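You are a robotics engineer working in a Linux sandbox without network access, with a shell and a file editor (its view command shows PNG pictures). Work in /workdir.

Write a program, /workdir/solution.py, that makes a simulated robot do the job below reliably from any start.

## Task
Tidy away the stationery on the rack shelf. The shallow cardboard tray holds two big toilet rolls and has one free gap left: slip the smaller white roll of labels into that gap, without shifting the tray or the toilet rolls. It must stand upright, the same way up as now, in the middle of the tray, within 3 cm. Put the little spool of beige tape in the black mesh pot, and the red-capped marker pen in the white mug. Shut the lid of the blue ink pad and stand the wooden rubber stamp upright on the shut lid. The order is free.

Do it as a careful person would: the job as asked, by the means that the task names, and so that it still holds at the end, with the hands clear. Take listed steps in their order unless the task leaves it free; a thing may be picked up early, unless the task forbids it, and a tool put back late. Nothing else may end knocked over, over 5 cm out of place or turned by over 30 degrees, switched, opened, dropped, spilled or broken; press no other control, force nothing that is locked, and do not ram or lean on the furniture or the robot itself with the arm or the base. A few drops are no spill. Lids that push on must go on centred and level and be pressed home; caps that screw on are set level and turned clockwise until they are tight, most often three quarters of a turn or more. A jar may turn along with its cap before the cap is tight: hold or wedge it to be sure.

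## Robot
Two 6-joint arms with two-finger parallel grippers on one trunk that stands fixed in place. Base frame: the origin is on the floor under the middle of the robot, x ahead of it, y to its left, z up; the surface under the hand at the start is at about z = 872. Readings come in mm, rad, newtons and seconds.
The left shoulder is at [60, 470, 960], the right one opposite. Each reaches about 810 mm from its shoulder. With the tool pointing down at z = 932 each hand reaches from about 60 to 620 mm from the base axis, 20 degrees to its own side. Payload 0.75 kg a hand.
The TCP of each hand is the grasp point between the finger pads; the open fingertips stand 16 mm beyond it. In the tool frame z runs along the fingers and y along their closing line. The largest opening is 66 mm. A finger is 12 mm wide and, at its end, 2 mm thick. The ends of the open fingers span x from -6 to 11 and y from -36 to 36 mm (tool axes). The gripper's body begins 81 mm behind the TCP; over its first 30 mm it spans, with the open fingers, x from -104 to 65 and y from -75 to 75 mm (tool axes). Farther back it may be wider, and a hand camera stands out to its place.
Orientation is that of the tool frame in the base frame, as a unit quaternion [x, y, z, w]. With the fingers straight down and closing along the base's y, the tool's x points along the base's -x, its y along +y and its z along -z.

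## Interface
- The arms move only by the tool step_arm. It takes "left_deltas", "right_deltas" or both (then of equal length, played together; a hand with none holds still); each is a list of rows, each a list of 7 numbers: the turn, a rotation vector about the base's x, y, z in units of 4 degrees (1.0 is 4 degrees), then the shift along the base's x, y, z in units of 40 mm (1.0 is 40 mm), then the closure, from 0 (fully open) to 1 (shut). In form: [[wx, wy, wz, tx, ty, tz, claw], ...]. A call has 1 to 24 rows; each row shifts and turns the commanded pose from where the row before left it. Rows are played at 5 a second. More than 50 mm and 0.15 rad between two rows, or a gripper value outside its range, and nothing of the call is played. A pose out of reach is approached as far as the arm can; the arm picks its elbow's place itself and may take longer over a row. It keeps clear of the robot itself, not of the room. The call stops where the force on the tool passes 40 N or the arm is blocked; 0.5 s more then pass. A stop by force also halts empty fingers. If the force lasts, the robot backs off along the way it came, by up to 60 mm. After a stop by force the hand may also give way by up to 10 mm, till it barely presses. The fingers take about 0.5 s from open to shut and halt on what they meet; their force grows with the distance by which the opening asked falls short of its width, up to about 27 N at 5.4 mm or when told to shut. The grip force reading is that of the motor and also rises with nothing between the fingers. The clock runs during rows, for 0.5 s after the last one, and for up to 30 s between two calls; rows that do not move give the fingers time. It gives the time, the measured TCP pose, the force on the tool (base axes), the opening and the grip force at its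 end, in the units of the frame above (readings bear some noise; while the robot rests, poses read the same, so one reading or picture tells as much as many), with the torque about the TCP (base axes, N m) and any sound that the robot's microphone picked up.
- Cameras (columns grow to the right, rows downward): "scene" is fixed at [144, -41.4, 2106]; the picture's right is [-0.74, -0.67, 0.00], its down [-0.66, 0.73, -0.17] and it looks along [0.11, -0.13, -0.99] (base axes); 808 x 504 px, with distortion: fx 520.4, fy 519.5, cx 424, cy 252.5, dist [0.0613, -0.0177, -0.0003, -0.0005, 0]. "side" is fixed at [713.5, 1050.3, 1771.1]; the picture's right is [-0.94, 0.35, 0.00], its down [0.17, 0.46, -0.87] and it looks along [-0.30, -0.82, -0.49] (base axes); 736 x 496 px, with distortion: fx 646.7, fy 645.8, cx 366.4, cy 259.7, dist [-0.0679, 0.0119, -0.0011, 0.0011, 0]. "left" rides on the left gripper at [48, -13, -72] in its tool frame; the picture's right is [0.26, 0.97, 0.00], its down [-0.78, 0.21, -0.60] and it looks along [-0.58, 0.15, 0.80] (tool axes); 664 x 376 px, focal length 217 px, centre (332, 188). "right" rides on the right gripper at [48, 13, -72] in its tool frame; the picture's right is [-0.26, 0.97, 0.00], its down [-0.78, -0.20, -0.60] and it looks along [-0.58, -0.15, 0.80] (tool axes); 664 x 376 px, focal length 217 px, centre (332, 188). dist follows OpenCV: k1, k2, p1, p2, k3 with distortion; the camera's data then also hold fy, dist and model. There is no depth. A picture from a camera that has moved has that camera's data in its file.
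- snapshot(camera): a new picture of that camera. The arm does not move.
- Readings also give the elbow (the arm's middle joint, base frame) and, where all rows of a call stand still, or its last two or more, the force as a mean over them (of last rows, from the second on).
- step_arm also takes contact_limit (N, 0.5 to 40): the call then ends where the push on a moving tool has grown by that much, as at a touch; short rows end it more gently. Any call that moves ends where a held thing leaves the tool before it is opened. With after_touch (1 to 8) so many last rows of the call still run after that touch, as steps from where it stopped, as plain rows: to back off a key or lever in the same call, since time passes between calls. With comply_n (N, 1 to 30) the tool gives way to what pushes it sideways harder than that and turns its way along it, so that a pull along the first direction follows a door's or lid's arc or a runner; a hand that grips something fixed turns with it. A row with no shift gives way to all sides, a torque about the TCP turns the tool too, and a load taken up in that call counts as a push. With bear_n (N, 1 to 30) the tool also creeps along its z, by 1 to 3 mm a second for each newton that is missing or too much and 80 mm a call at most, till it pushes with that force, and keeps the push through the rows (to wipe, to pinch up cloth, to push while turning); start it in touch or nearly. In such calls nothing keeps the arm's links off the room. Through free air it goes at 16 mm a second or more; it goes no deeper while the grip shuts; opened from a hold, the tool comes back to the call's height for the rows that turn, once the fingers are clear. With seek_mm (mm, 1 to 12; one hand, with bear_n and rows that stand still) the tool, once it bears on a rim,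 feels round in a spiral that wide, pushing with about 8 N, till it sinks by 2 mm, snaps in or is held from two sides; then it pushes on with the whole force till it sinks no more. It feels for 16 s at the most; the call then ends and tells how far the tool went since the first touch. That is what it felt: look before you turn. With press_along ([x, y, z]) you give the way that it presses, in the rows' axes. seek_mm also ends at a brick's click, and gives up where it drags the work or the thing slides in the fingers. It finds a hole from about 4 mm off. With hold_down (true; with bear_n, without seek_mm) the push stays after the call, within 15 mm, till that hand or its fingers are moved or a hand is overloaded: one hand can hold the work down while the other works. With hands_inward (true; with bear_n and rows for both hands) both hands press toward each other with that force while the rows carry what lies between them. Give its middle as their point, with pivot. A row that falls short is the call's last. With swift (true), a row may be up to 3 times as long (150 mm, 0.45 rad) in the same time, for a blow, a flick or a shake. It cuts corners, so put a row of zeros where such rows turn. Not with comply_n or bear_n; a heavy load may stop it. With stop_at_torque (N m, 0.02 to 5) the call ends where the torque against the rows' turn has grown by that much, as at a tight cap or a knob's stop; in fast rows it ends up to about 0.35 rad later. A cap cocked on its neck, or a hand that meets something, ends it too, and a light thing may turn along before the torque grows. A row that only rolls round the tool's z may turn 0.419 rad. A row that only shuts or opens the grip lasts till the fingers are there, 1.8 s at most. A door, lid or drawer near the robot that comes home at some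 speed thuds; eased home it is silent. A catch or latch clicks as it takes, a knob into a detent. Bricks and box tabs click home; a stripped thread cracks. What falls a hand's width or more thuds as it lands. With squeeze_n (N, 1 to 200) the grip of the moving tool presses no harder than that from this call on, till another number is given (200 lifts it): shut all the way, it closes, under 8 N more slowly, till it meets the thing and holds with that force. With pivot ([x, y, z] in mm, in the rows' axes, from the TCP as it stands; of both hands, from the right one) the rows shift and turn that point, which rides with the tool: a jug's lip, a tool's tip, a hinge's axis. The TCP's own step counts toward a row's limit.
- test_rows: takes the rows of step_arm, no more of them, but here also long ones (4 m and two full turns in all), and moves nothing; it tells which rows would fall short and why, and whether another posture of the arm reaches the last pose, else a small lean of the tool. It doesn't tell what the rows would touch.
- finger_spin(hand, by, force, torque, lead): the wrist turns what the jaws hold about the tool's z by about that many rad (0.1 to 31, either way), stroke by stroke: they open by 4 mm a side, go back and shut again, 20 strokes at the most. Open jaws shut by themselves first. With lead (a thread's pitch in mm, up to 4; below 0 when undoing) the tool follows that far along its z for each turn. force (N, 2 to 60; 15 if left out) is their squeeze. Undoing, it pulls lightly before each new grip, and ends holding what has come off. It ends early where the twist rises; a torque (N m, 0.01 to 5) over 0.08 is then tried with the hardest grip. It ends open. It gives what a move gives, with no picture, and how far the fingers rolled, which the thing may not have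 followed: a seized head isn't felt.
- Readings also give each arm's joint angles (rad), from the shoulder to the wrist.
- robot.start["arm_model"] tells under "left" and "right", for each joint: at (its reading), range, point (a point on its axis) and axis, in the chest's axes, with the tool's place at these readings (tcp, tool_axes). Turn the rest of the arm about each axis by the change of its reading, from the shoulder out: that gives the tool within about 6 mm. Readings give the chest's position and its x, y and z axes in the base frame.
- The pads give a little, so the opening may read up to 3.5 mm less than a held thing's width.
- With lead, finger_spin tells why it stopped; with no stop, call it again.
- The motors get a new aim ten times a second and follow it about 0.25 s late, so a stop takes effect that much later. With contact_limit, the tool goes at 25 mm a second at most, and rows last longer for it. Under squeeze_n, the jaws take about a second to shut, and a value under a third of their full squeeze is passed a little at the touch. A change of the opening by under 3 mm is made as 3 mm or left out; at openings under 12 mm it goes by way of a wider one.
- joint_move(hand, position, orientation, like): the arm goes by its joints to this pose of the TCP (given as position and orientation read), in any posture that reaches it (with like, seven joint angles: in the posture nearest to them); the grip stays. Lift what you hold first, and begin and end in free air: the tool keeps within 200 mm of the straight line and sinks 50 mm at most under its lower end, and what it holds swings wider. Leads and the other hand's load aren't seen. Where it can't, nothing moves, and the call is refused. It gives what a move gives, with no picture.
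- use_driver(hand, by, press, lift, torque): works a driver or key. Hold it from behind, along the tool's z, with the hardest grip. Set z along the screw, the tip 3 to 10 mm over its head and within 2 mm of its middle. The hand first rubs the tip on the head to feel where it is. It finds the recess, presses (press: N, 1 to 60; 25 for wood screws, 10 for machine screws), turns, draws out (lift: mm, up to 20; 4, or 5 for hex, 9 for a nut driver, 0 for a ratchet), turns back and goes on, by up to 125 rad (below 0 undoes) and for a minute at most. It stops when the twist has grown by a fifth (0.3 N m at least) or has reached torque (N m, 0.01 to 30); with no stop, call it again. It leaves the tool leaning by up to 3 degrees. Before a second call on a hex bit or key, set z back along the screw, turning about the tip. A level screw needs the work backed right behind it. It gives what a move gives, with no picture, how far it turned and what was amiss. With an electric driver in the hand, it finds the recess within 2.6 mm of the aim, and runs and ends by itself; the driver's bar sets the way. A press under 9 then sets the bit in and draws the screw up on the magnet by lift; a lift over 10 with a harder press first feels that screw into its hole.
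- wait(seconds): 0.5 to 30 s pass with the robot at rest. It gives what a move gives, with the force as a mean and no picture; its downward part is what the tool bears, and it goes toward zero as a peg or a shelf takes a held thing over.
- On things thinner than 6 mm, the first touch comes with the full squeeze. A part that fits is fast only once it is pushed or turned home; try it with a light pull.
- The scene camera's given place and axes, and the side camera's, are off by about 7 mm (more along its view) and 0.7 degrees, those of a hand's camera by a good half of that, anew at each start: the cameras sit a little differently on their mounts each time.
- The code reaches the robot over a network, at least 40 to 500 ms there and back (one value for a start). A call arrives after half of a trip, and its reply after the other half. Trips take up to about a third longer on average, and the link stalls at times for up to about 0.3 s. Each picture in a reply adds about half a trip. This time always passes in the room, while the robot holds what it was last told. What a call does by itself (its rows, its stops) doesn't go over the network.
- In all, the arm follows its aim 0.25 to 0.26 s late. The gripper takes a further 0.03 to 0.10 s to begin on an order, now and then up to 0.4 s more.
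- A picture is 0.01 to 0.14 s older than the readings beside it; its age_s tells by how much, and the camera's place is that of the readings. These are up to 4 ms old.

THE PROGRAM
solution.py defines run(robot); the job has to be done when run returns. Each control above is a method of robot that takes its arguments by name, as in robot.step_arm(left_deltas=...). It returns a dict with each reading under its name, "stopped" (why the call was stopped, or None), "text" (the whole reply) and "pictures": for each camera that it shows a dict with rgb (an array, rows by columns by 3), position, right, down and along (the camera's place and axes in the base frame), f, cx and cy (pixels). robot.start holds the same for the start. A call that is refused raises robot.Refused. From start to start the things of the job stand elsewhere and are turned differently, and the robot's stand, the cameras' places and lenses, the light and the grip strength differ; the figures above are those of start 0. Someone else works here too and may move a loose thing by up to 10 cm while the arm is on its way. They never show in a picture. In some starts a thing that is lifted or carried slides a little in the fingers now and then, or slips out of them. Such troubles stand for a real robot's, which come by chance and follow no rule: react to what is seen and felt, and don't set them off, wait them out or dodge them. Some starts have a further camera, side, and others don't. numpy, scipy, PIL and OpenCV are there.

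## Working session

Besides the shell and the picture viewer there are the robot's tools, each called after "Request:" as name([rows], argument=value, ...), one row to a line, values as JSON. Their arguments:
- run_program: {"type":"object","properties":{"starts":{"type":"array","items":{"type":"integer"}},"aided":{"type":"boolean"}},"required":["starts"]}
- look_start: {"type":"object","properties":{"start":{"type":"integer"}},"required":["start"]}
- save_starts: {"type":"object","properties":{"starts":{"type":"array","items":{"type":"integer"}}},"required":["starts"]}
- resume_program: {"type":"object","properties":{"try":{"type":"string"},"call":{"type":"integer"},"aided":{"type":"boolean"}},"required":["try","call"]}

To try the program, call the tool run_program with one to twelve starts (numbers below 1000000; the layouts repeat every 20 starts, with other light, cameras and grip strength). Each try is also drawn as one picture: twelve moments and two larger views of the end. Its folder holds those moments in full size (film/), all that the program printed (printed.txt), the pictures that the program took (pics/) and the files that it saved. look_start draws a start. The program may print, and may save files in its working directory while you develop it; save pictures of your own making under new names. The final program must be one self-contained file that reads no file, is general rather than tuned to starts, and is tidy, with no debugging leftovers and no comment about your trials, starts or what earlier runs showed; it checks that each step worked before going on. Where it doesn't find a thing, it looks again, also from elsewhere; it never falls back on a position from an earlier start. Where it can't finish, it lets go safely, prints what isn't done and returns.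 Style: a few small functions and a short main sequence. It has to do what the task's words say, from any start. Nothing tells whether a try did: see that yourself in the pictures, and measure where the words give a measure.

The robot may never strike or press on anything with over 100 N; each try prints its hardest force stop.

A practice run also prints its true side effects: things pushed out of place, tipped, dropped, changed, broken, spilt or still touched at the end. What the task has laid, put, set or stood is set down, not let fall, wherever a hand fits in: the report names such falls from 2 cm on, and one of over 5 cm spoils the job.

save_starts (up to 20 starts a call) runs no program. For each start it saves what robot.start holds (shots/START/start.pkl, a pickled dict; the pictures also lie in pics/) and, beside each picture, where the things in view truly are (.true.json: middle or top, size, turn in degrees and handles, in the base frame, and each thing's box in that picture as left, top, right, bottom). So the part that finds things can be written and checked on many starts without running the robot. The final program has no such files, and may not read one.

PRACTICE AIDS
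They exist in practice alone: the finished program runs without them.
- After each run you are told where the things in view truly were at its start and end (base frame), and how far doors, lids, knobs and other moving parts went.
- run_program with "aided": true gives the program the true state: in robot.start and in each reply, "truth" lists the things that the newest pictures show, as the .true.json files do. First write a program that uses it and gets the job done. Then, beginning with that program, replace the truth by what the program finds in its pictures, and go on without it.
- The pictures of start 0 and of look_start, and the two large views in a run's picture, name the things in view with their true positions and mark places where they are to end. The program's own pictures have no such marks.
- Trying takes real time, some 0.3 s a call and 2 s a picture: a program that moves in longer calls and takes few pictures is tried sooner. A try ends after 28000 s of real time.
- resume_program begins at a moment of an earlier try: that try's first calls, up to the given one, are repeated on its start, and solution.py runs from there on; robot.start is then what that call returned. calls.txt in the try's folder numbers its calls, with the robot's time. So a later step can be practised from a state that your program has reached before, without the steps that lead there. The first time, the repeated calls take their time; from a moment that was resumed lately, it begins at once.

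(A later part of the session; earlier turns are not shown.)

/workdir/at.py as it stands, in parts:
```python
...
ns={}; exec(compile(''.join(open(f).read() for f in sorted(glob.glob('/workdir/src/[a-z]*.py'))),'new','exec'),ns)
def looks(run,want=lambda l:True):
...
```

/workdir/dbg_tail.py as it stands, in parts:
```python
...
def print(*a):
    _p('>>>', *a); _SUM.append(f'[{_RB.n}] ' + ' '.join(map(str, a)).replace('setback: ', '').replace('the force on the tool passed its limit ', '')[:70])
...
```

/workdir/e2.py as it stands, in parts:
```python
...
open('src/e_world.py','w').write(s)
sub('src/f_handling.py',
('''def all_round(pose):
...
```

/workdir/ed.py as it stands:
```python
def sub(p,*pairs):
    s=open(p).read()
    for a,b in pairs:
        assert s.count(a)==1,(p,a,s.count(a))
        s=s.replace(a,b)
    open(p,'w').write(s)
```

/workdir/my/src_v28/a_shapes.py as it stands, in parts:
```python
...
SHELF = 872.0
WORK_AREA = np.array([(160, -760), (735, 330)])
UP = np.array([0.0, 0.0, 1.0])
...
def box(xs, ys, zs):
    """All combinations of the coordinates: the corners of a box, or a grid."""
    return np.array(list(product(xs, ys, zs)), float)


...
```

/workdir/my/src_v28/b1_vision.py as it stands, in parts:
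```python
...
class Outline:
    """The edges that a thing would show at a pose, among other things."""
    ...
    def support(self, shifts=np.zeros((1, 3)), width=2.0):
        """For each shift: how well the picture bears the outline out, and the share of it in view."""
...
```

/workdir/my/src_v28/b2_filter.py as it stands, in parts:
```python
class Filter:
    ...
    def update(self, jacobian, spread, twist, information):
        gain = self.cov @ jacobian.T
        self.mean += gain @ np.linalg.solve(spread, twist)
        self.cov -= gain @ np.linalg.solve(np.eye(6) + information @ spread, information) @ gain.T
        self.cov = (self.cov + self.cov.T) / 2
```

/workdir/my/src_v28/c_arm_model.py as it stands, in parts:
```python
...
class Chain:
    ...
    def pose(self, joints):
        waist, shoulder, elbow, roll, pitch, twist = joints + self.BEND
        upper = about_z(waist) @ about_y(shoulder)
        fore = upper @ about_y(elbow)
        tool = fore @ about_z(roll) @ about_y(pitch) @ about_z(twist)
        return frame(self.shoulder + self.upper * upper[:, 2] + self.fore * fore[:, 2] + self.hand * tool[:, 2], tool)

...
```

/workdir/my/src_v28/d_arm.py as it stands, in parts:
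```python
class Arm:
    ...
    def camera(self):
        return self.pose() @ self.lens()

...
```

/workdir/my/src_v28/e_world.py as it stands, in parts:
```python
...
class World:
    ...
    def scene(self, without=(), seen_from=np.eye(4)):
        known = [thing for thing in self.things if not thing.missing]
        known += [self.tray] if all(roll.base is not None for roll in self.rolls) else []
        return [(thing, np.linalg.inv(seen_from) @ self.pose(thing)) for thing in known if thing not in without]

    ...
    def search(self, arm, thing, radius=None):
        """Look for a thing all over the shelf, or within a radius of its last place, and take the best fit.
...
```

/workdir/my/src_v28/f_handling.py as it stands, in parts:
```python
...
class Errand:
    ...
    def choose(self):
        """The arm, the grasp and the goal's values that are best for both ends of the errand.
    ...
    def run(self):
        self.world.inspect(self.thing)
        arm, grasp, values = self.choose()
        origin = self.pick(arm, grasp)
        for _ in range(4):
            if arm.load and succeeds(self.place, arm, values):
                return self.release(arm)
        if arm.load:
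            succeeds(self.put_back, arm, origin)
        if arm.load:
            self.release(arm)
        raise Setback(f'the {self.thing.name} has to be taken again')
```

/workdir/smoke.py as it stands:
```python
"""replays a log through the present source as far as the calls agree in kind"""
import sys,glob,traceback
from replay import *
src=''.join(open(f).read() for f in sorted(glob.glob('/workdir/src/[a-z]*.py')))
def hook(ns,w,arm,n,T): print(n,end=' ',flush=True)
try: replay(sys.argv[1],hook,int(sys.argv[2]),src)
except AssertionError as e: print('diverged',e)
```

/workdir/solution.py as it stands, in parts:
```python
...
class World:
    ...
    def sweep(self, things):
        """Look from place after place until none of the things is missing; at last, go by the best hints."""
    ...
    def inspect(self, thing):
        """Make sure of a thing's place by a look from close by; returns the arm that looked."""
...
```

Request:
run_program(starts=[200,201,202,203,204,205,206,207,208,209])

```text
start 200: the program ran to its end; ended at 575 s after 247 calls; force stops 0; side effects: none; picture: runs/029_start200/film.png
truly, at the start (base frame, mm): label roll middle [287.0, -283.0, 898.0], turned -60.0 degrees; delivery tray top [448.0, -250.0, 876.0], turned -90.0 degrees; tape roll on its spool middle [309.0, -152.0, 893.0], turned 136.0 degrees; pen pot middle [549.0, -18.0, 921.0], turned -17.0 degrees; marker pen middle [361.0, -442.0, 881.0], turned -179.0 degrees; mug middle [416.0, -587.0, 919.0], turned -111.0 degrees; ink pad lid middle [334.0, 104.0, 916.0], turned to 100.2 degrees (shut 0.0, open 180.0); rubber stamp middle [279.0, -6.0, 911.0], turned 152.0 degrees; ink pad middle [383.0, 101.0, 879.0], turned 87.0 degrees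; toilet roll middle [448.0, -340.0, 925.0], turned -90.0 degrees; toilet roll middle [448.0, -160.0, 925.0], turned -90.0 degrees; cardboard tray middle [448.0, -250.0, 887.0], turned -90.0 degrees; family pad pack middle [597.0, 285.0, 924.0], turned -93.0 degrees; day pad pack middle [638.0, -250.0, 914.0], turned -87.0 degrees
truly, at the end (base frame, mm): label roll middle [425.0, -251.0, 902.0], turned 106.0 degrees; delivery tray top [448.0, -250.0, 876.0], turned -90.0 degrees; tape roll on its spool middle [543.0, -25.0, 897.0], turned -130.0 degrees; pen pot middle [549.0, -18.0, 921.0], turned -17.0 degrees; marker pen middle [420.0, -571.0, 946.0], turned -58.0 degrees; mug middle [416.0, -587.0, 919.0], turned -111.0 degrees; ink pad lid middle [384.0, 101.0, 887.0], turned to -0.0 degrees (shut 0.0, open 180.0); rubber stamp middle [388.0, 101.0, 928.0], turned 88.0 degrees; ink pad middle [384.0, 101.0, 879.0], turned 87.0 degrees; toilet roll middle [448.0, -340.0, 925.0], turned -90.0 degrees; cardboard tray middle [448.0, -250.0, 887.0], turned -90.0 degrees; toilet roll middle [448.0, -160.0, 925.0], turned -90.0 degrees; family pad pack middle [597.0, 285.0, 924.0], turned -93.0 degrees
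truly, parts that move: ink pad lid turns from 0 (shut) to 180 (open) degrees: 100.2 at the start, -0 to 100.2 on the way, -0 at the end; bench scale tare button slides from 0 (shut) to 2 (open) mm: -0 at the start, -0 to -0 on the way, -0 at the end; scanner power switch turns from -10 (shut) to 10 (open) degrees: -10 at the start, -10 to -10 on the way, -10 at the end; black flask flip lid turns from 0 (shut) to 125 (open) degrees: 0.5 at the start, 0.5 to 0.5 on the way, 0.5 at the end; black flask lock ring turns from 0 (shut) to 120 (open) degrees: 0 at the start, 0 to 0 on the way, 0 at the end
[30] the label roll has moved; [247] all done | real 1049

start 201: the program ran to its end; ended at 504 s after 225 calls; force stops 0; side effects: none; picture: runs/029_start201/film.png
truly, at the start (base frame, mm): label roll middle [266.0, -322.0, 898.0], turned -175.0 degrees; delivery tray top [470.0, -282.0, 876.0], turned -90.0 degrees; tape roll on its spool middle [341.0, -112.0, 893.0], turned 55.0 degrees; pen pot middle [537.0, -21.0, 921.0], turned -53.0 degrees; marker pen middle [387.0, -517.0, 881.0], turned -22.0 degrees; mug middle [569.0, -531.0, 919.0], turned -52.0 degrees; ink pad lid middle [346.0, 79.0, 916.0], turned to 100.2 degrees (shut 0.0, open 180.0); rubber stamp middle [426.0, -100.0, 911.0], turned 9.0 degrees; ink pad middle [367.0, 123.0, 879.0], turned 154.0 degrees; toilet roll middle [470.0, -372.0, 925.0], turned -90.0 degrees; toilet roll middle [470.0, -192.0, 925.0], turned -90.0 degrees; cardboard tray middle [470.0, -282.0, 887.0], turned -90.0 degrees; day pad pack middle [660.0, -283.0, 914.0], turned -87.0 degrees; family pad pack middle [619.0, 253.0, 924.0], turned -93.0 degrees
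truly, at the end (base frame, mm): label roll middle [454.0, -282.0, 902.0], turned -62.0 degrees; delivery tray top [470.0, -282.0, 876.0], turned -90.0 degrees; tape roll on its spool middle [532.0, -29.0, 896.0], turned 43.0 degrees; pen pot middle [537.0, -21.0, 921.0], turned -53.0 degrees; marker pen middle [556.0, -515.0, 946.0], turned 53.0 degrees; mug middle [569.0, -531.0, 919.0], turned -52.0 degrees; ink pad lid middle [368.0, 121.0, 887.0], turned to -0.0 degrees (shut 0.0, open 180.0); rubber stamp middle [368.0, 122.0, 928.0], turned 102.0 degrees; ink pad middle [368.0, 121.0, 879.0], turned 154.0 degrees; toilet roll middle [470.0, -372.0, 925.0], turned -90.0 degrees; cardboard tray middle [470.0, -282.0, 887.0], turned -90.0 degrees; toilet roll middle [470.0, -192.0, 925.0], turned -90.0 degrees
truly, parts that move: ink pad lid turns from 0 (shut) to 180 (open) degrees: 100.2 at the start, -0 to 100.2 on the way, -0 at the end; bench scale tare button slides from 0 (shut) to 2 (open) mm: -0 at the start, -0 to -0 on the way, -0 at the end; scanner power switch turns from -10 (shut) to 10 (open) degrees: -10 at the start, -10 to -10 on the way, -10 at the end; black flask flip lid turns from 0 (shut) to 125 (open) degrees: 0.5 at the start, 0.5 to 0.5 on the way, 0.5 at the end; black flask lock ring turns from 0 (shut) to 120 (open) degrees: 0 at the start, 0 to 0 on the way, 0 at the end
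[225] all done | real 1057

start 202: the program ran to its end; ended at 541 s after 228 calls; force stops 0; side effects: none; picture: runs/029_start202/film.png
truly, at the start (base frame, mm): label roll middle [288.0, -322.0, 898.0], turned 85.0 degrees; delivery tray top [470.0, -296.0, 876.0], turned -90.0 degrees; tape roll on its spool middle [268.0, -213.0, 893.0], turned 137.0 degrees; pen pot middle [552.0, -27.0, 921.0], turned -157.0 degrees; marker pen middle [274.0, -516.0, 881.0], turned 87.0 degrees; mug middle [458.0, -516.0, 919.0], turned 174.0 degrees; ink pad lid middle [364.0, 80.0, 916.0], turned to 100.2 degrees (shut 0.0, open 180.0); rubber stamp middle [379.0, -5.0, 911.0], turned 173.0 degrees; ink pad middle [388.0, 122.0, 879.0], turned 150.0 degrees; toilet roll middle [470.0, -206.0, 925.0], turned -90.0 degrees; toilet roll middle [470.0, -386.0, 925.0], turned -90.0 degrees; cardboard tray middle [470.0, -296.0, 887.0], turned -90.0 degrees; day pad pack middle [660.0, -295.0, 914.0], turned -87.0 degrees; long pad pack middle [659.0, -152.0, 913.0], turned -92.0 degrees
truly, at the end (base frame, mm): label roll middle [451.0, -294.0, 902.0], turned -110.0 degrees; delivery tray top [470.0, -296.0, 876.0], turned -90.0 degrees; tape roll on its spool middle [543.0, -31.0, 897.0], turned 10.0 degrees; pen pot middle [552.0, -27.0, 921.0], turned -157.0 degrees; marker pen middle [475.0, -518.0, 946.0], turned 49.0 degrees; mug middle [458.0, -516.0, 919.0], turned 174.0 degrees; ink pad lid middle [388.0, 123.0, 887.0], turned to -0.0 degrees (shut 0.0, open 180.0); rubber stamp middle [388.0, 122.0, 928.0], turned 149.0 degrees; ink pad middle [388.0, 123.0, 879.0], turned 150.0 degrees; toilet roll middle [470.0, -386.0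, 925.0], turned -90.0 degrees; cardboard tray middle [470.0, -296.0, 887.0], turned -90.0 degrees; toilet roll middle [470.0, -206.0, 925.0], turned -90.0 degrees
truly, parts that move: ink pad lid turns from 0 (shut) to 180 (open) degrees: 100.2 at the start, -0 to 100.2 on the way, -0 at the end; bench scale tare button slides from 0 (shut) to 2 (open) mm: -0 at the start, -0 to -0 on the way, -0 at the end; scanner power switch turns from -10 (shut) to 10 (open) degrees: -10 at the start, -10 to -10 on the way, -10 at the end
[228] all done | real 1039

start 203: the program ran to its end; ended at 502 s after 220 calls; force stops 0; side effects: none; picture: runs/029_start203/film.png
truly, at the start (base frame, mm): label roll middle [284.0, -342.0, 898.0], turned 8.0 degrees; delivery tray top [470.0, -306.0, 876.0], turned -90.0 degrees; tape roll on its spool middle [270.0, -183.0, 893.0], turned -169.0 degrees; pen pot middle [546.0, -46.0, 921.0], turned 151.0 degrees; marker pen middle [293.0, -632.0, 881.0], turned 53.0 degrees; mug middle [556.0, -637.0, 919.0], turned -67.0 degrees; ink pad lid middle [423.0, 112.0, 916.0], turned to 100.2 degrees (shut 0.0, open 180.0); rubber stamp middle [271.0, -89.0, 911.0], turned -6.0 degrees; ink pad middle [376.0, 124.0, 879.0], turned -105.0 degrees; toilet roll middle [470.0, -216.0, 925.0], turned -90.0 degrees; toilet roll middle [470.0, -396.0, 925.0], turned -90.0 degrees; cardboard tray middle [470.0, -306.0, 887.0], turned -90.0 degrees; day pad pack middle [660.0, -307.0, 914.0], turned -87.0 degrees
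truly, at the end (base frame, mm): label roll middle [456.0, -307.0, 902.0], turned 149.0 degrees; delivery tray top [470.0, -306.0, 876.0], turned -90.0 degrees; tape roll on its spool middle [540.0, -40.0, 896.0], turned -175.0 degrees; pen pot middle [546.0, -46.0, 921.0], turned 151.0 degrees; marker pen middle [549.0, -619.0, 946.0], turned -93.0 degrees; mug middle [556.0, -637.0, 919.0], turned -67.0 degrees; ink pad lid middle [376.0, 123.0, 887.0], turned to -0.0 degrees (shut 0.0, open 180.0); rubber stamp middle [380.0, 124.0, 928.0], turned 73.0 degrees; ink pad middle [376.0, 123.0, 879.0], turned -105.0 degrees; toilet roll middle [470.0, -396.0, 925.0], turned -90.0 degrees; cardboard tray middle [470.0, -306.0, 887.0], turned -90.0 degrees; toilet roll middle [470.0, -216.0, 925.0], turned -90.0 degrees
truly, parts that move: ink pad lid turns from 0 (shut) to 180 (open) degrees: 100.2 at the start, -0 to 100.2 on the way, -0 at the end; bench scale tare button slides from 0 (shut) to 2 (open) mm: -0 at the start, -0 to -0 on the way, -0 at the end; scanner power switch turns from -10 (shut) to 10 (open) degrees: -10 at the start, -10 to -10 on the way, -10 at the end
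[220] all done | real 1034

start 204: the program ran to its end; ended at 470 s after 212 calls; force stops 0; side effects: none; picture: runs/029_start204/film.png
truly, at the start (base frame, mm): label roll middle [282.0, -330.0, 898.0], turned -145.0 degrees; delivery tray top [473.0, -306.0, 876.0], turned -91.0 degrees; tape roll on its spool middle [292.0, -196.0, 893.0], turned 164.0 degrees; pen pot middle [556.0, -24.0, 921.0], turned 170.0 degrees; marker pen middle [399.0, -560.0, 881.0], turned 138.0 degrees; mug middle [560.0, -551.0, 919.0], turned -36.0 degrees; ink pad lid middle [390.0, 105.0, 916.0], turned to 100.2 degrees (shut 0.0, open 180.0); rubber stamp middle [392.0, -70.0, 911.0], turned 170.0 degrees; ink pad middle [428.0, 74.0, 879.0], turned 50.0 degrees; toilet roll middle [474.0, -216.0, 925.0], turned -91.0 degrees; toilet roll middle [472.0, -396.0, 925.0], turned -91.0 degrees; cardboard tray middle [473.0, -306.0, 887.0], turned -91.0 degrees
truly, at the end (base frame, mm): label roll middle [457.0, -307.0, 902.0], turned -133.0 degrees; tape roll on its spool middle [565.0, -26.0, 896.0], turned -82.0 degrees; pen pot middle [556.0, -24.0, 921.0], turned 170.0 degrees; marker pen middle [548.0, -537.0, 946.0], turned 35.0 degrees; mug middle [560.0, -551.0, 919.0], turned -36.0 degrees; ink pad lid middle [430.0, 72.0, 887.0], turned to -0.0 degrees (shut 0.0, open 180.0); rubber stamp middle [430.0, 73.0, 928.0], turned -131.0 degrees; ink pad middle [430.0, 72.0, 879.0], turned 50.0 degrees; toilet roll middle [472.0, -396.0, 925.0], turned -91.0 degrees; cardboard tray middle [473.0, -306.0, 887.0], turned -91.0 degrees; toilet roll middle [474.0, -216.0, 925.0], turned -91.0 degrees
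truly, parts that move: ink pad lid turns from 0 (shut) to 180 (open) degrees: 100.2 at the start, -0 to 100.2 on the way, -0 at the end; bench scale tare button slides from 0 (shut) to 2 (open) mm: -0 at the start, -0 to -0 on the way, -0 at the end; scanner power switch turns from -10 (shut) to 10 (open) degrees: -10 at the start, -10 to -10 on the way, -10 at the end
[212] all done | real 964

start 205: the program ran to its end; ended at 489 s after 229 calls; force stops 0; side effects: none; picture: runs/029_start205/film.png
truly, at the start (base frame, mm): label roll middle [320.0, -336.0, 898.0], turned -107.0 degrees; delivery tray top [470.0, -289.0, 876.0], turned -90.0 degrees; tape roll on its spool middle [326.0, -239.0, 893.0], turned -180.0 degrees; pen pot middle [562.0, -16.0, 921.0], turned 169.0 degrees; marker pen middle [338.0, -511.0, 881.0], turned -5.0 degrees; mug middle [535.0, -562.0, 919.0], turned -22.0 degrees; ink pad lid middle [383.0, 26.0, 916.0], turned to 100.2 degrees (shut 0.0, open 180.0); rubber stamp middle [285.0, -150.0, 911.0], turned -88.0 degrees; ink pad middle [364.0, 72.0, 879.0], turned -158.0 degrees; toilet roll middle [470.0, -379.0, 925.0], turned -90.0 degrees; toilet roll middle [470.0, -199.0, 925.0], turned -90.0 degrees; cardboard tray middle [470.0, -289.0, 887.0], turned -90.0 degrees; day pad pack middle [660.0, -289.0, 914.0], turned -87.0 degrees
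truly, at the end (base frame, mm): label roll middle [459.0, -291.0, 902.0], turned 21.0 degrees; tape roll on its spool middle [559.0, -7.0, 896.0], turned 125.0 degrees; pen pot middle [562.0, -16.0, 921.0], turned 169.0 degrees; marker pen middle [517.0, -555.0, 946.0], turned 33.0 degrees; mug middle [535.0, -562.0, 919.0], turned -22.0 degrees; ink pad lid middle [365.0, 74.0, 887.0], turned to -0.0 degrees (shut 0.0, open 180.0); rubber stamp middle [367.0, 78.0, 928.0], turned -86.0 degrees; ink pad middle [365.0, 74.0, 879.0], turned -158.0 degrees; toilet roll middle [470.0, -379.0, 925.0], turned -90.0 degrees; cardboard tray middle [470.0, -289.0, 887.0], turned -90.0 degrees; toilet roll middle [470.0, -199.0, 925.0], turned -90.0 degrees
truly, parts that move: ink pad lid turns from 0 (shut) to 180 (open) degrees: 100.2 at the start, -0 to 100.2 on the way, -0 at the end; bench scale tare button slides from 0 (shut) to 2 (open) mm: -0 at the start, -0 to -0 on the way, -0 at the end; scanner power switch turns from -10 (shut) to 10 (open) degrees: -10 at the start, -10 to -10 on the way, -10 at the end
[19] the label roll is not to be seen; [229] all done | real 1043

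start 206: the program ran to its end; ended at 534 s after 238 calls; force stops 0; side effects: none; picture: runs/029_start206/film.png
truly, at the start (base frame, mm): label roll middle [340.0, -343.0, 898.0], turned 94.0 degrees; delivery tray top [470.0, -314.0, 876.0], turned -90.0 degrees; tape roll on its spool middle [274.0, -203.0, 893.0], turned 38.0 degrees; pen pot middle [540.0, -62.0, 921.0], turned -112.0 degrees; marker pen middle [405.0, -551.0, 881.0], turned -83.0 degrees; mug middle [497.0, -558.0, 919.0], turned 109.0 degrees; ink pad lid middle [358.0, 71.0, 916.0], turned to 100.2 degrees (shut 0.0, open 180.0); rubber stamp middle [303.0, -54.0, 911.0], turned 4.0 degrees; ink pad middle [367.0, 23.0, 879.0], turned 11.0 degrees; toilet roll middle [470.0, -404.0, 925.0], turned -90.0 degrees; cardboard tray middle [470.0, -314.0, 887.0], turned -90.0 degrees; toilet roll middle [470.0, -224.0, 925.0], turned -90.0 degrees; day pad pack middle [660.0, -314.0, 914.0], turned -87.0 degrees
truly, at the end (base frame, mm): label roll middle [453.0, -313.0, 902.0], turned 100.0 degrees; delivery tray top [470.0, -314.0, 876.0], turned -90.0 degrees; tape roll on its spool middle [535.0, -68.0, 896.0], turned -95.0 degrees; pen pot middle [540.0, -62.0, 921.0], turned -112.0 degrees; marker pen middle [501.0, -575.0, 946.0], turned 59.0 degrees; mug middle [497.0, -558.0, 919.0], turned 109.0 degrees; ink pad lid middle [368.0, 19.0, 887.0], turned to -0.0 degrees (shut 0.0, open 180.0); rubber stamp middle [370.0, 20.0, 928.0], turned 13.0 degrees; ink pad middle [368.0, 19.0, 879.0], turned 11.0 degrees; toilet roll middle [470.0, -404.0, 925.0], turned -90.0 degrees; cardboard tray middle [470.0, -314.0, 887.0], turned -90.0 degrees; toilet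 roll middle [470.0, -224.0, 925.0], turned -90.0 degrees
truly, parts that move: ink pad lid turns from 0 (shut) to 180 (open) degrees: 100.2 at the start, -0 to 100.2 on the way, -0 at the end; bench scale tare button slides from 0 (shut) to 2 (open) mm: -0 at the start, -0 to -0 on the way, -0 at the end; soap pump slides from 0 (shut) to 13 (open) mm: -0 at the start, -0 to -0 on the way, -0 at the end; scanner power switch turns from -10 (shut) to 10 (open) degrees: -10 at the start, -10 to -10 on the way, -10 at the end; green flask flip lid turns from 0 (shut) to 125 (open) degrees: 0.6 at the start, 0.6 to 0.6 on the way, 0.6 at the end
[19] the label roll is not to be seen; [238] all done | real 1049

start 207: the program ran to its end; ended at 567 s after 242 calls; force stops 0; side effects: none; picture: runs/029_start207/film.png
truly, at the start (base frame, mm): label roll middle [273.0, -349.0, 898.0], turned 161.0 degrees; delivery tray top [470.0, -320.0, 876.0], turned -90.0 degrees; tape roll on its spool middle [265.0, -257.0, 893.0], turned 32.0 degrees; pen pot middle [541.0, -103.0, 921.0], turned -80.0 degrees; marker pen middle [359.0, -388.0, 881.0], turned -94.0 degrees; mug middle [452.0, -538.0, 919.0], turned -176.0 degrees; ink pad lid middle [490.0, 91.0, 916.0], turned to 100.2 degrees (shut 0.0, open 180.0); rubber stamp middle [397.0, -76.0, 911.0], turned 50.0 degrees; ink pad middle [460.0, 52.0, 879.0], turned -37.0 degrees; toilet roll middle [470.0, -230.0, 925.0], turned -90.0 degrees; toilet roll middle [470.0, -410.0, 925.0], turned -90.0 degrees; cardboard tray middle [470.0, -320.0, 887.0], turned -90.0 degrees; day pad pack middle [660.0, -321.0, 914.0], turned -87.0 degrees; long pad pack middle [659.0, -177.0, 913.0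], turned -92.0 degrees
truly, at the end (base frame, mm): label roll middle [452.0, -320.0, 902.0], turned -85.0 degrees; tape roll on its spool middle [535.0, -107.0, 896.0], turned 21.0 degrees; pen pot middle [541.0, -103.0, 921.0], turned -80.0 degrees; marker pen middle [467.0, -535.0, 946.0], turned 10.0 degrees; mug middle [452.0, -538.0, 919.0], turned -176.0 degrees; ink pad lid middle [460.0, 51.0, 887.0], turned to -0.0 degrees (shut 0.0, open 180.0); rubber stamp middle [462.0, 52.0, 928.0], turned 122.0 degrees; ink pad middle [460.0, 51.0, 879.0], turned -37.0 degrees; toilet roll middle [470.0, -410.0, 925.0], turned -90.0 degrees; cardboard tray middle [470.0, -320.0, 887.0], turned -90.0 degrees; toilet roll middle [470.0, -230.0, 925.0], turned -90.0 degrees
truly, parts that move: ink pad lid turns from 0 (shut) to 180 (open) degrees: 100.2 at the start, -0 to 100.2 on the way, -0 at the end; bench scale tare button slides from 0 (shut) to 2 (open) mm: -0 at the start, -0 to -0 on the way, -0 at the end; scanner power switch turns from -10 (shut) to 10 (open) degrees: -10 at the start, -10 to -10 on the way, -10 at the end
[174] the marker pen has slipped out of the fingers; [174] the marker pen has to be taken again; [242] all done | real 1104

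start 208: the program ran to its end; ended at 498 s after 230 calls; force stops 0; side effects: none; picture: runs/029_start208/film.png
truly, at the start (base frame, mm): label roll middle [299.0, -302.0, 898.0], turned 140.0 degrees; delivery tray top [470.0, -280.0, 876.0], turned -90.0 degrees; tape roll on its spool middle [275.0, -158.0, 893.0], turned 0.0 degrees; pen pot middle [533.0, -31.0, 921.0], turned -104.0 degrees; marker pen middle [313.0, -517.0, 881.0], turned -25.0 degrees; mug middle [516.0, -576.0, 919.0], turned -149.0 degrees; ink pad lid middle [346.0, 115.0, 916.0], turned to 100.2 degrees (shut 0.0, open 180.0); rubber stamp middle [350.0, -85.0, 911.0], turned -79.0 degrees; ink pad middle [309.0, 147.0, 879.0], turned -131.0 degrees; toilet roll middle [470.0, -370.0, 925.0], turned -90.0 degrees; toilet roll middle [470.0, -190.0, 925.0], turned -90.0 degrees; cardboard tray middle [470.0, -280.0, 887.0], turned -90.0 degrees
truly, at the end (base frame, mm): label roll middle [452.0, -279.0, 902.0], turned -51.0 degrees; tape roll on its spool middle [541.0, -34.0, 896.0], turned 71.0 degrees; pen pot middle [532.0, -32.0, 921.0], turned -104.0 degrees; marker pen middle [531.0, -567.0, 946.0], turned 30.0 degrees; mug middle [516.0, -576.0, 919.0], turned -149.0 degrees; ink pad lid middle [308.0, 147.0, 887.0], turned to -0.0 degrees (shut 0.0, open 180.0); rubber stamp middle [307.0, 145.0, 928.0], turned -129.0 degrees; ink pad middle [308.0, 147.0, 879.0], turned -131.0 degrees; toilet roll middle [470.0, -370.0, 925.0], turned -90.0 degrees; cardboard tray middle [470.0, -280.0, 887.0], turned -90.0 degrees; toilet roll middle [470.0, -190.0, 925.0], turned -90.0 degrees; family pad pack middle [619.0, 255.0, 924.0], turned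 -93.0 degrees
truly, parts that move: ink pad lid turns from 0 (shut) to 180 (open) degrees: 100.2 at the start, -0 to 100.2 on the way, -0 at the end; bench scale tare button slides from 0 (shut) to 2 (open) mm: -0 at the start, -0 to -0 on the way, -0 at the end; scanner power switch turns from -10 (shut) to 10 (open) degrees: -10 at the start, -10 to -10 on the way, -10 at the end
[230] all done | real 1030

start 209: the program ran to its end; ended at 524 s after 228 calls; force stops 0; side effects: none; picture: runs/029_start209/film.png
truly, at the start (base frame, mm): label roll middle [351.0, -288.0, 898.0], turned 152.0 degrees; delivery tray top [488.0, -250.0, 876.0], turned -90.0 degrees; tape roll on its spool middle [292.0, -182.0, 893.0], turned -174.0 degrees; pen pot middle [536.0, -17.0, 921.0], turned -125.0 degrees; marker pen middle [312.0, -447.0, 881.0], turned -171.0 degrees; mug middle [476.0, -497.0, 919.0], turned 29.0 degrees; ink pad lid middle [379.0, -1.0, 916.0], turned to 100.2 degrees (shut 0.0, open 180.0); rubber stamp middle [244.0, 1.0, 911.0], turned -93.0 degrees; ink pad middle [355.0, 42.0, 879.0], turned -151.0 degrees; toilet roll middle [488.0, -160.0, 925.0], turned -90.0 degrees; toilet roll middle [488.0, -340.0, 925.0], turned -90.0 degrees; cardboard tray middle [488.0, -250.0, 887.0], turned -90.0 degrees; family pad pack middle [637.0, 285.0, 924.0], turned -93.0 degrees
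truly, at the end (base frame, mm): label roll middle [471.0, -251.0, 902.0], turned -40.0 degrees; delivery tray top [488.0, -250.0, 876.0], turned -90.0 degrees; tape roll on its spool middle [532.0, -20.0, 896.0], turned -47.0 degrees; pen pot middle [536.0, -17.0, 921.0], turned -125.0 degrees; marker pen middle [460.0, -510.0, 946.0], turned 36.0 degrees; mug middle [476.0, -497.0, 919.0], turned 29.0 degrees; ink pad lid middle [355.0, 43.0, 887.0], turned to -0.0 degrees (shut 0.0, open 180.0); rubber stamp middle [354.0, 45.0, 928.0], turned -151.0 degrees; ink pad middle [355.0, 43.0, 879.0], turned -151.0 degrees; toilet roll middle [488.0, -340.0, 925.0], turned -90.0 degrees; cardboard tray middle [488.0, -250.0, 887.0], turned -90.0 degrees; toilet roll middle [488.0, -160.0, 925.0], turned -90.0 degrees
truly, parts that move: ink pad lid turns from 0 (shut) to 180 (open) degrees: 100.2 at the start, -0 to 100.2 on the way, -0 at the end; bench scale tare button slides from 0 (shut) to 2 (open) mm: -0 at the start, -0 to -0 on the way, -0 at the end; scanner power switch turns from -10 (shut) to 10 (open) degrees: -10 at the start, -10 to -10 on the way, -10 at the end
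[228] all done | real 1041
```

View /workdir/runs/029_start200/film.png

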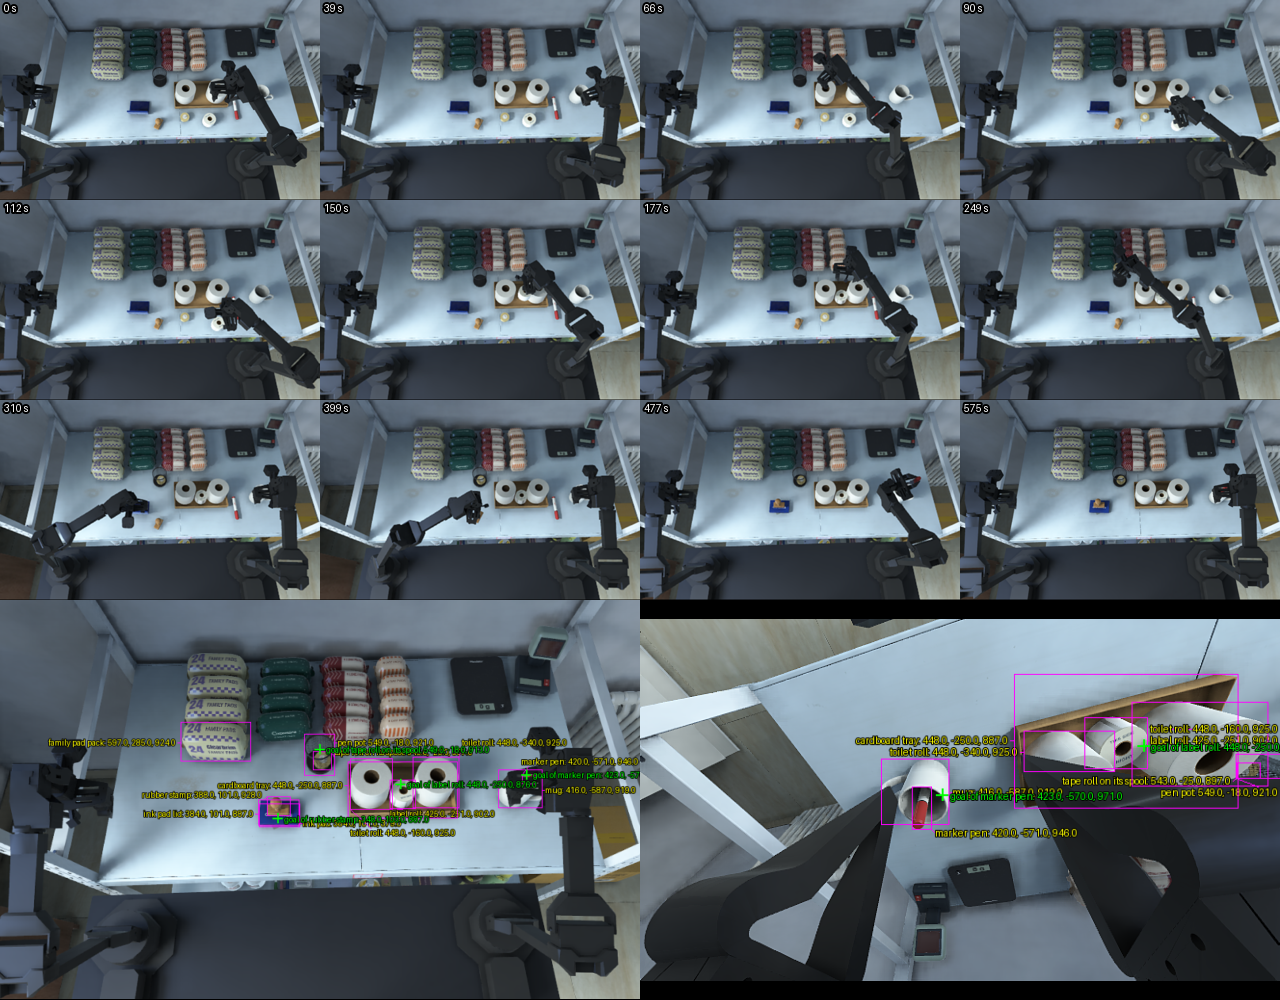

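```bash
cd /workdir; for s in 205 206; do grep -B5 -A6 "not to be seen" runs/029_start$s/dbg.txt | cut -c1-140; echo; done; python - <<'E'
import cv2,numpy as np,glob
ims=[]
for s in (205,206):
    fs=sorted(glob.glob(f'/workdir/runs/029_start{s}/ov_*.jpg')); i=[k for k,f in enumerate(fs) if f.endswith('019.jpg')][0]
    ims.append(np.hstack([cv2.resize(cv2.imread(f),None,fx=.66,fy=.66) for f in fs[i-1:i+2]]))
cv2.imwrite('/workdir/my/a.jpg',np.vstack(ims))
E
```

```text
      plan 34.3 [-1.7]
== label roll: right tool z [  -0.    0. -100.] q [  25.  -10.  128.    1.   63. -127.] (9s)
[16] r3 [ 308. -354.  988.] w66 2s: toil .75/.4 labe .74/1.0 tape .76/.3
   [17] grip 38 -> 37.9
[19] r3 [ 310. -355.  954.] w38 10s: toil .68/.3 ink  .49/.4@100 !labe .00/.9
>>> setback: the label roll is not to be seen
   [21] grip 66.0 -> 66.0
[24] r3 [ 464. -395. 1074.] w66 7s: toil .85/1.0 toil .73/.3 mug .57/.6 mesh .59/.4 tape .87/1.0 stam .68/.6 !labe .02/.5
[26] r3 [ 469. -217. 1076.] w66 2s: toil .84/1.0 mesh .77/1.0 stam .75/1.0
[28] r3 [ 331. -319. 1082.] w66 12s: toil .80/.9 toil .79/.9 ink  .82/.7@100 mesh .54/.8 tape .90/1.0 !labe .01/1.0
[30] r3 [ 345. -343. 1041.] w66 8s: toil .84/1.0 toil .70/.3 labe .75/.8 mug .58/.5 tape .83/.6 mark .71/.6
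[32] r3 [ 283. -411. 1079.] w66 2s: toil .65/.4 toil .70/.3 labe .78/1.0 mug .59/1.0 tape .86/.6 mark .77/1.0

      plan 33.4 [0.75]
== label roll: right tool z [   0.    0. -100.] q [ 26.  -8. 125.  -0.  62. 117.] (7s)
[16] r3 [ 315. -349.  988.] w66 2s: labe .74/1.0 mark .79/.9
   [17] grip 38 -> 37.8
[19] r3 [ 314. -348.  954.] w38 10s: !labe .03/.8
>>> setback: the label roll is not to be seen
   [21] grip 66.0 -> 65.9
[23] r3 [ 450. -397. 1077.] w66 2s: toil .80/1.0 mug .44/.5 mark .74/.9
[25] r3 [ 449. -220. 1074.] w66 5s: toil .72/.5 toil .75/1.0 mesh .67/.5 mark .72/.9 !labe .00/.6
[27] r3 [ 357. -350. 1081.] w66 5s: toil .74/1.0 toil .63/.4 mug .59/.5 !labe .01/1.0
[29] r3 [ 344. -324. 1040.] w66 8s: toil .73/.8 toil .69/.9 ink  .68/.6@100 mesh .39/.7 !labe .00/1.0
[31] r3 [ 282. -282. 1118.] w66 18s: toil .79/.4 toil .69/1.0 mesh .54/.5 tape .82/1.0 mark .78/1.0 stam .60/1.0 labe .71/.9
```

View /workdir/my/a.jpg

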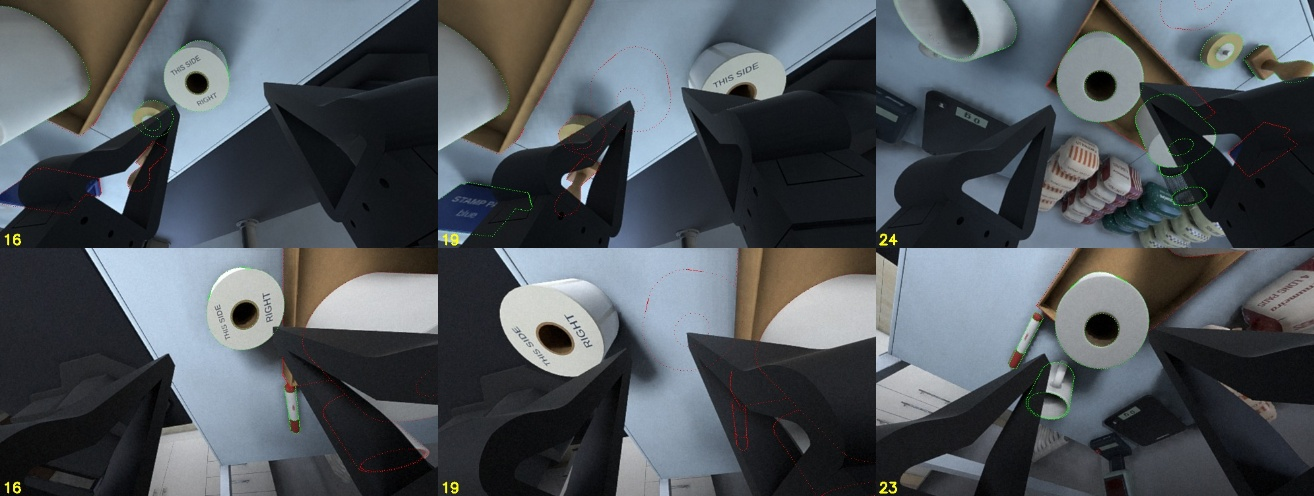

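```bash
cd /workdir && export OMP_NUM_THREADS=1; cat > q1.py <<'E'
from at import *
import cv2
globals().update({k:ns[k] for k in 'placed frame Outline UP shifted SHELF box WORK_AREA'.split()})
run='029_start206'
for n,w,arm,T in looks(run,lambda l:l['n']==33 or l['n']==31): P=w.pose(w.labels)
print(P[:3,3]); ims=[]
for n,w,arm,T in looks(run,lambda l:l['n'] in (19,25,27,29)):
    cam=arm.camera(); rel=np.linalg.inv(cam)@P; t=w.labels
    sh=box(np.arange(-9,9.1,1.5),np.arange(-9,9.1,1.5),[0])@cam[:3,:3]
    s,share=Outline(w.view,t,rel,w.scene([t],cam)).support(sh)
    t.hints.clear(); ok=w.search(arm,t,140)
    print(n,'best',s.max().round(2),share[s.argmax()].round(2),ok,[(round(h[0],2),h[2][:3,3].round()) for h in t.hints])
    ims.append(cv2.resize(cv2.imread(f'runs/{run}/ov_{n:03d}.jpg'),None,fx=.7,fy=.7))
cv2.imwrite('my/a.jpg',np.hstack(ims[1:]))
E
python q1.py
```

```text
[ 243.29 -325.3   872.05]
19 best 0.53 0.88 False [(np.float64(0.45), array([ 245., -325.,  872.])), (np.float64(0.45), array([ 245., -325.,  872.]))]
25 best 0.0 0.0 False []
27 best 0.0 0.0 False []
29 best 0.42 0.45 False []
```

View /workdir/my/a.jpg

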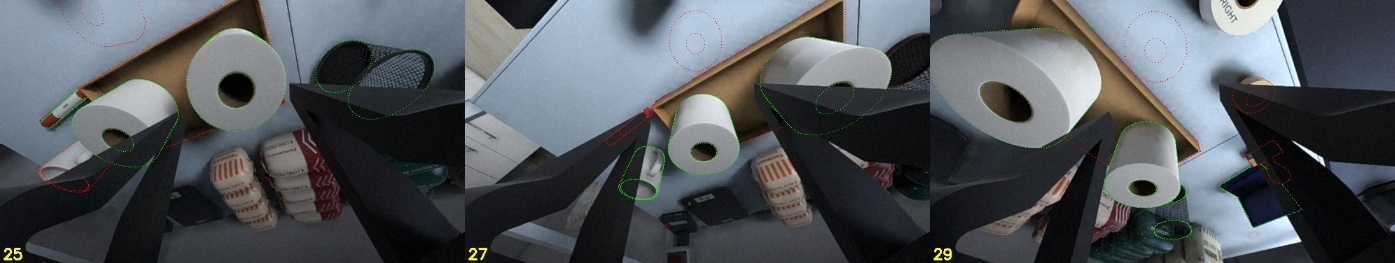

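```bash
cd /workdir && export OMP_NUM_THREADS=1; python - <<'E'
from ed import sub
sub('src/f_handling.py',("""        self.world.inspect(self.thing)
        arm, grasp, values = self.choose()
""","""        self.world.sweep([self.target])
        self.world.inspect(self.thing)
        arm, grasp, values = self.choose()
"""))
E
cat src/b2_filter.py src/c_arm_model.py; ./build.sh; awk 'length>120' solution.py; grep -n -i -E "open\(|pickle|truth|trial|debug|run [0-9]|start [0-9]|TODO|print\(" solution.py; python -m pyflakes solution.py 2>&1 | head
```

```text
class Filter:
    """Kalman filter over slots of six numbers."""

    def __init__(self):
        self.mean, self.cov = np.zeros(0), np.zeros((0, 0))

    def add(self, cov):
        self.mean, self.cov = np.r_[self.mean, np.zeros(6)], block_diag(self.cov, cov)
        return slice(len(self.mean) - 6, len(self.mean))

    def fade(self, slot, keep, sigma):
        """Keep a share of what is known about a slot, whose spread is otherwise `sigma`."""
        self.mean[slot] *= keep
        self.cov[slot] *= keep
        self.cov[:, slot] *= keep
        self.cov[slot, slot] += np.diag((1 - keep ** 2) * np.square(sigma))

    def jacobian(self, pose_of, slots):
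        base, matrix = pose_of(), np.zeros((6, len(self.mean)))
        for i in np.r_[slots]:
            self.mean[i] += 1e-4
            matrix[:, i] = between(base, pose_of()) / 1e-4
            self.mean[i] -= 1e-4
        return matrix

    def update(self, jacobian, spread, twist, information):
        gain = self.cov @ jacobian.T
        self.mean += gain @ np.linalg.solve(spread, twist)
        self.cov -= gain @ np.linalg.solve(np.eye(6) + information @ spread, information) @ gain.T
        self.cov = (self.cov + self.cov.T) / 2


# ---------------------------------------------------------------- arms

class Setback(Exception):
    """A step went wrong and has to be tried again."""


class Lost(Setback):
    """A thing is nowhere to be seen."""


def succeeds(action, *arguments):
    try:
        action(*arguments)
    except Setback as setback:
        print('setback:', setback)
        return False
    return True


def tool_axes(heading, tilt=0.0, roll=0.0):
    """The fingers point down, tilted toward the heading."""
    return about_z(heading) @ about_y(np.pi - tilt) @ about_z(roll)


def camera_pose(picture):
    axes = np.array([picture['right'], picture['down'], picture['along']]).T
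    return frame(picture['position'], Rotation.from_matrix(axes).as_matrix())


class Chain:
    """Kinematics of one arm: waist, shoulder, elbow and a wrist of roll, pitch and roll."""

    RANGE = np.array([(-2.0, -1.6, 0.3, -2.6, 0.35, -2.92), (2.0, 1.17, 3.0, 2.6, 2.12, 2.92)])
    BEND = np.array([0, 0.196, -0.196, 0, 0, 0])

    def __init__(self, model, chest):
        shoulder, elbow, wrist, tcp = np.array([model['point'][i] for i in (1, 3, 5)] + [model['tcp']])
        self.shoulder = shoulder + chest
        self.upper, self.fore, self.hand = np.linalg.norm([elbow - shoulder, wrist - elbow, tcp - wrist], axis=1)

    def pose(self, joints):
        waist, shoulder, elbow, roll, pitch, twist = joints + self.BEND
        upper = about_z(waist) @ about_y(shoulder)
        fore = upper @ about_y(elbow)
        tool = fore @ about_z(roll) @ about_y(pitch) @ about_z(twist)
        return frame(self.shoulder + self.upper * upper[:, 2] + self.fore * fore[:, 2] + self.hand * tool[:, 2], tool)

    def to_wrist(self, pose):
        return pose[:3, 3] - self.hand * pose[:3, 2] - self.shoulder

    def joints(self, pose):
        """The elbow-up joint angles for a pose; out of reach, the elbow is straight."""
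        x, y, z = self.to_wrist(pose)
        cosine = (x * x + y * y + z * z - self.upper ** 2 - self.fore ** 2) / (2 * self.upper * self.fore)
        waist, elbow = np.arctan2(y, x), np.arccos(min(cosine, 1))
        shoulder = np.arctan2(np.hypot(x, y), z) - np.arctan2(self.fore * np.sin(elbow),
                                                              self.upper + self.fore * np.cos(elbow))
        wrist = (about_z(waist) @ about_y(shoulder + elbow)).T @ pose[:3, :3]
        return np.array([waist, shoulder, elbow, np.arctan2(wrist[1, 2], wrist[0, 2]),
                         np.arccos(np.clip(wrist[2, 2], -1, 1)), np.arctan2(wrist[2, 1], -wrist[2, 0])]) - self.BEND

    def dead_band(self, joints):
        """How far the command leads each joint when it falls and when it rises; friction grows with the load."""
        shoulder = 0.7 + 0.003 * np.hypot(*self.to_wrist(self.pose(joints))[:2])
        return np.array([(-0.12, -shoulder, -0.65, -0.12, -0.15, -0.15), (0.12, 0, 0, 0.12, 0.15, 0.15)]) * DEG

    def overreach(self, pose):
        return np.linalg.norm(self.to_wrist(pose)) - (self.upper + self.fore - 20)

    def within_reach(self, pose):
        """The pose, leaned outward about the TCP as far as it takes to reach it."""
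        for _ in range(6):
            if self.overreach(pose) < 0.2:
                break
            lever = np.cross(pose[:3, 2], unit(self.to_wrist(pose)))
            angle = min(self.overreach(pose) / (self.hand * np.linalg.norm(lever) + 1), 0.3)
            pose = moved(pose, np.r_[0, 0, 0, angle * unit(lever)])
        return pose
1344 solution.py
450:        print('setback:', setback)
1331:            print('setback:', setback)
1344:    print('not done: ' + '; '.join(undone) if undone else 'all done')
python3.13: No module named pyflakes
```

```bash
cd /workdir && export OMP_NUM_THREADS=1; python - <<'E'
import ast,re
s=open('solution.py').read(); t=ast.parse(s)
names={n.name for n in ast.walk(t) if isinstance(n,(ast.FunctionDef,ast.ClassDef))}|{n.id for n in ast.walk(t) if isinstance(n,ast.Name)}|{n.attr for n in ast.walk(t) if isinstance(n,ast.Attribute) and isinstance(n.ctx,ast.Store)}
print('used once:',[n for n in sorted(names) if len(re.findall(r'\b'+n+r'\b',s))==1 and n not in dir(__builtins__)])
print('longest functions:',sorted(((n.end_lineno-n.lineno+1,n.name) for n in ast.walk(t) if isinstance(n,ast.FunctionDef)))[-5:])
E
timeout 200 python smoke.py 029_start201 40 2>&1 | tail -3; echo; cp -r src my/src_v29; cp solution.py my/final_v29.py; md5sum solution.py
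```

```text
used once: []
longest functions: [(22, 'pick'), (23, 'raise_lid'), (25, 'search'), (27, 'look'), (27, 'risk_meter')]
2 4 6 8 10 12 15 18 20 22 24 27 30 34 37 
fa90b8245d8999340cf975f44d5bc58c  solution.py
```

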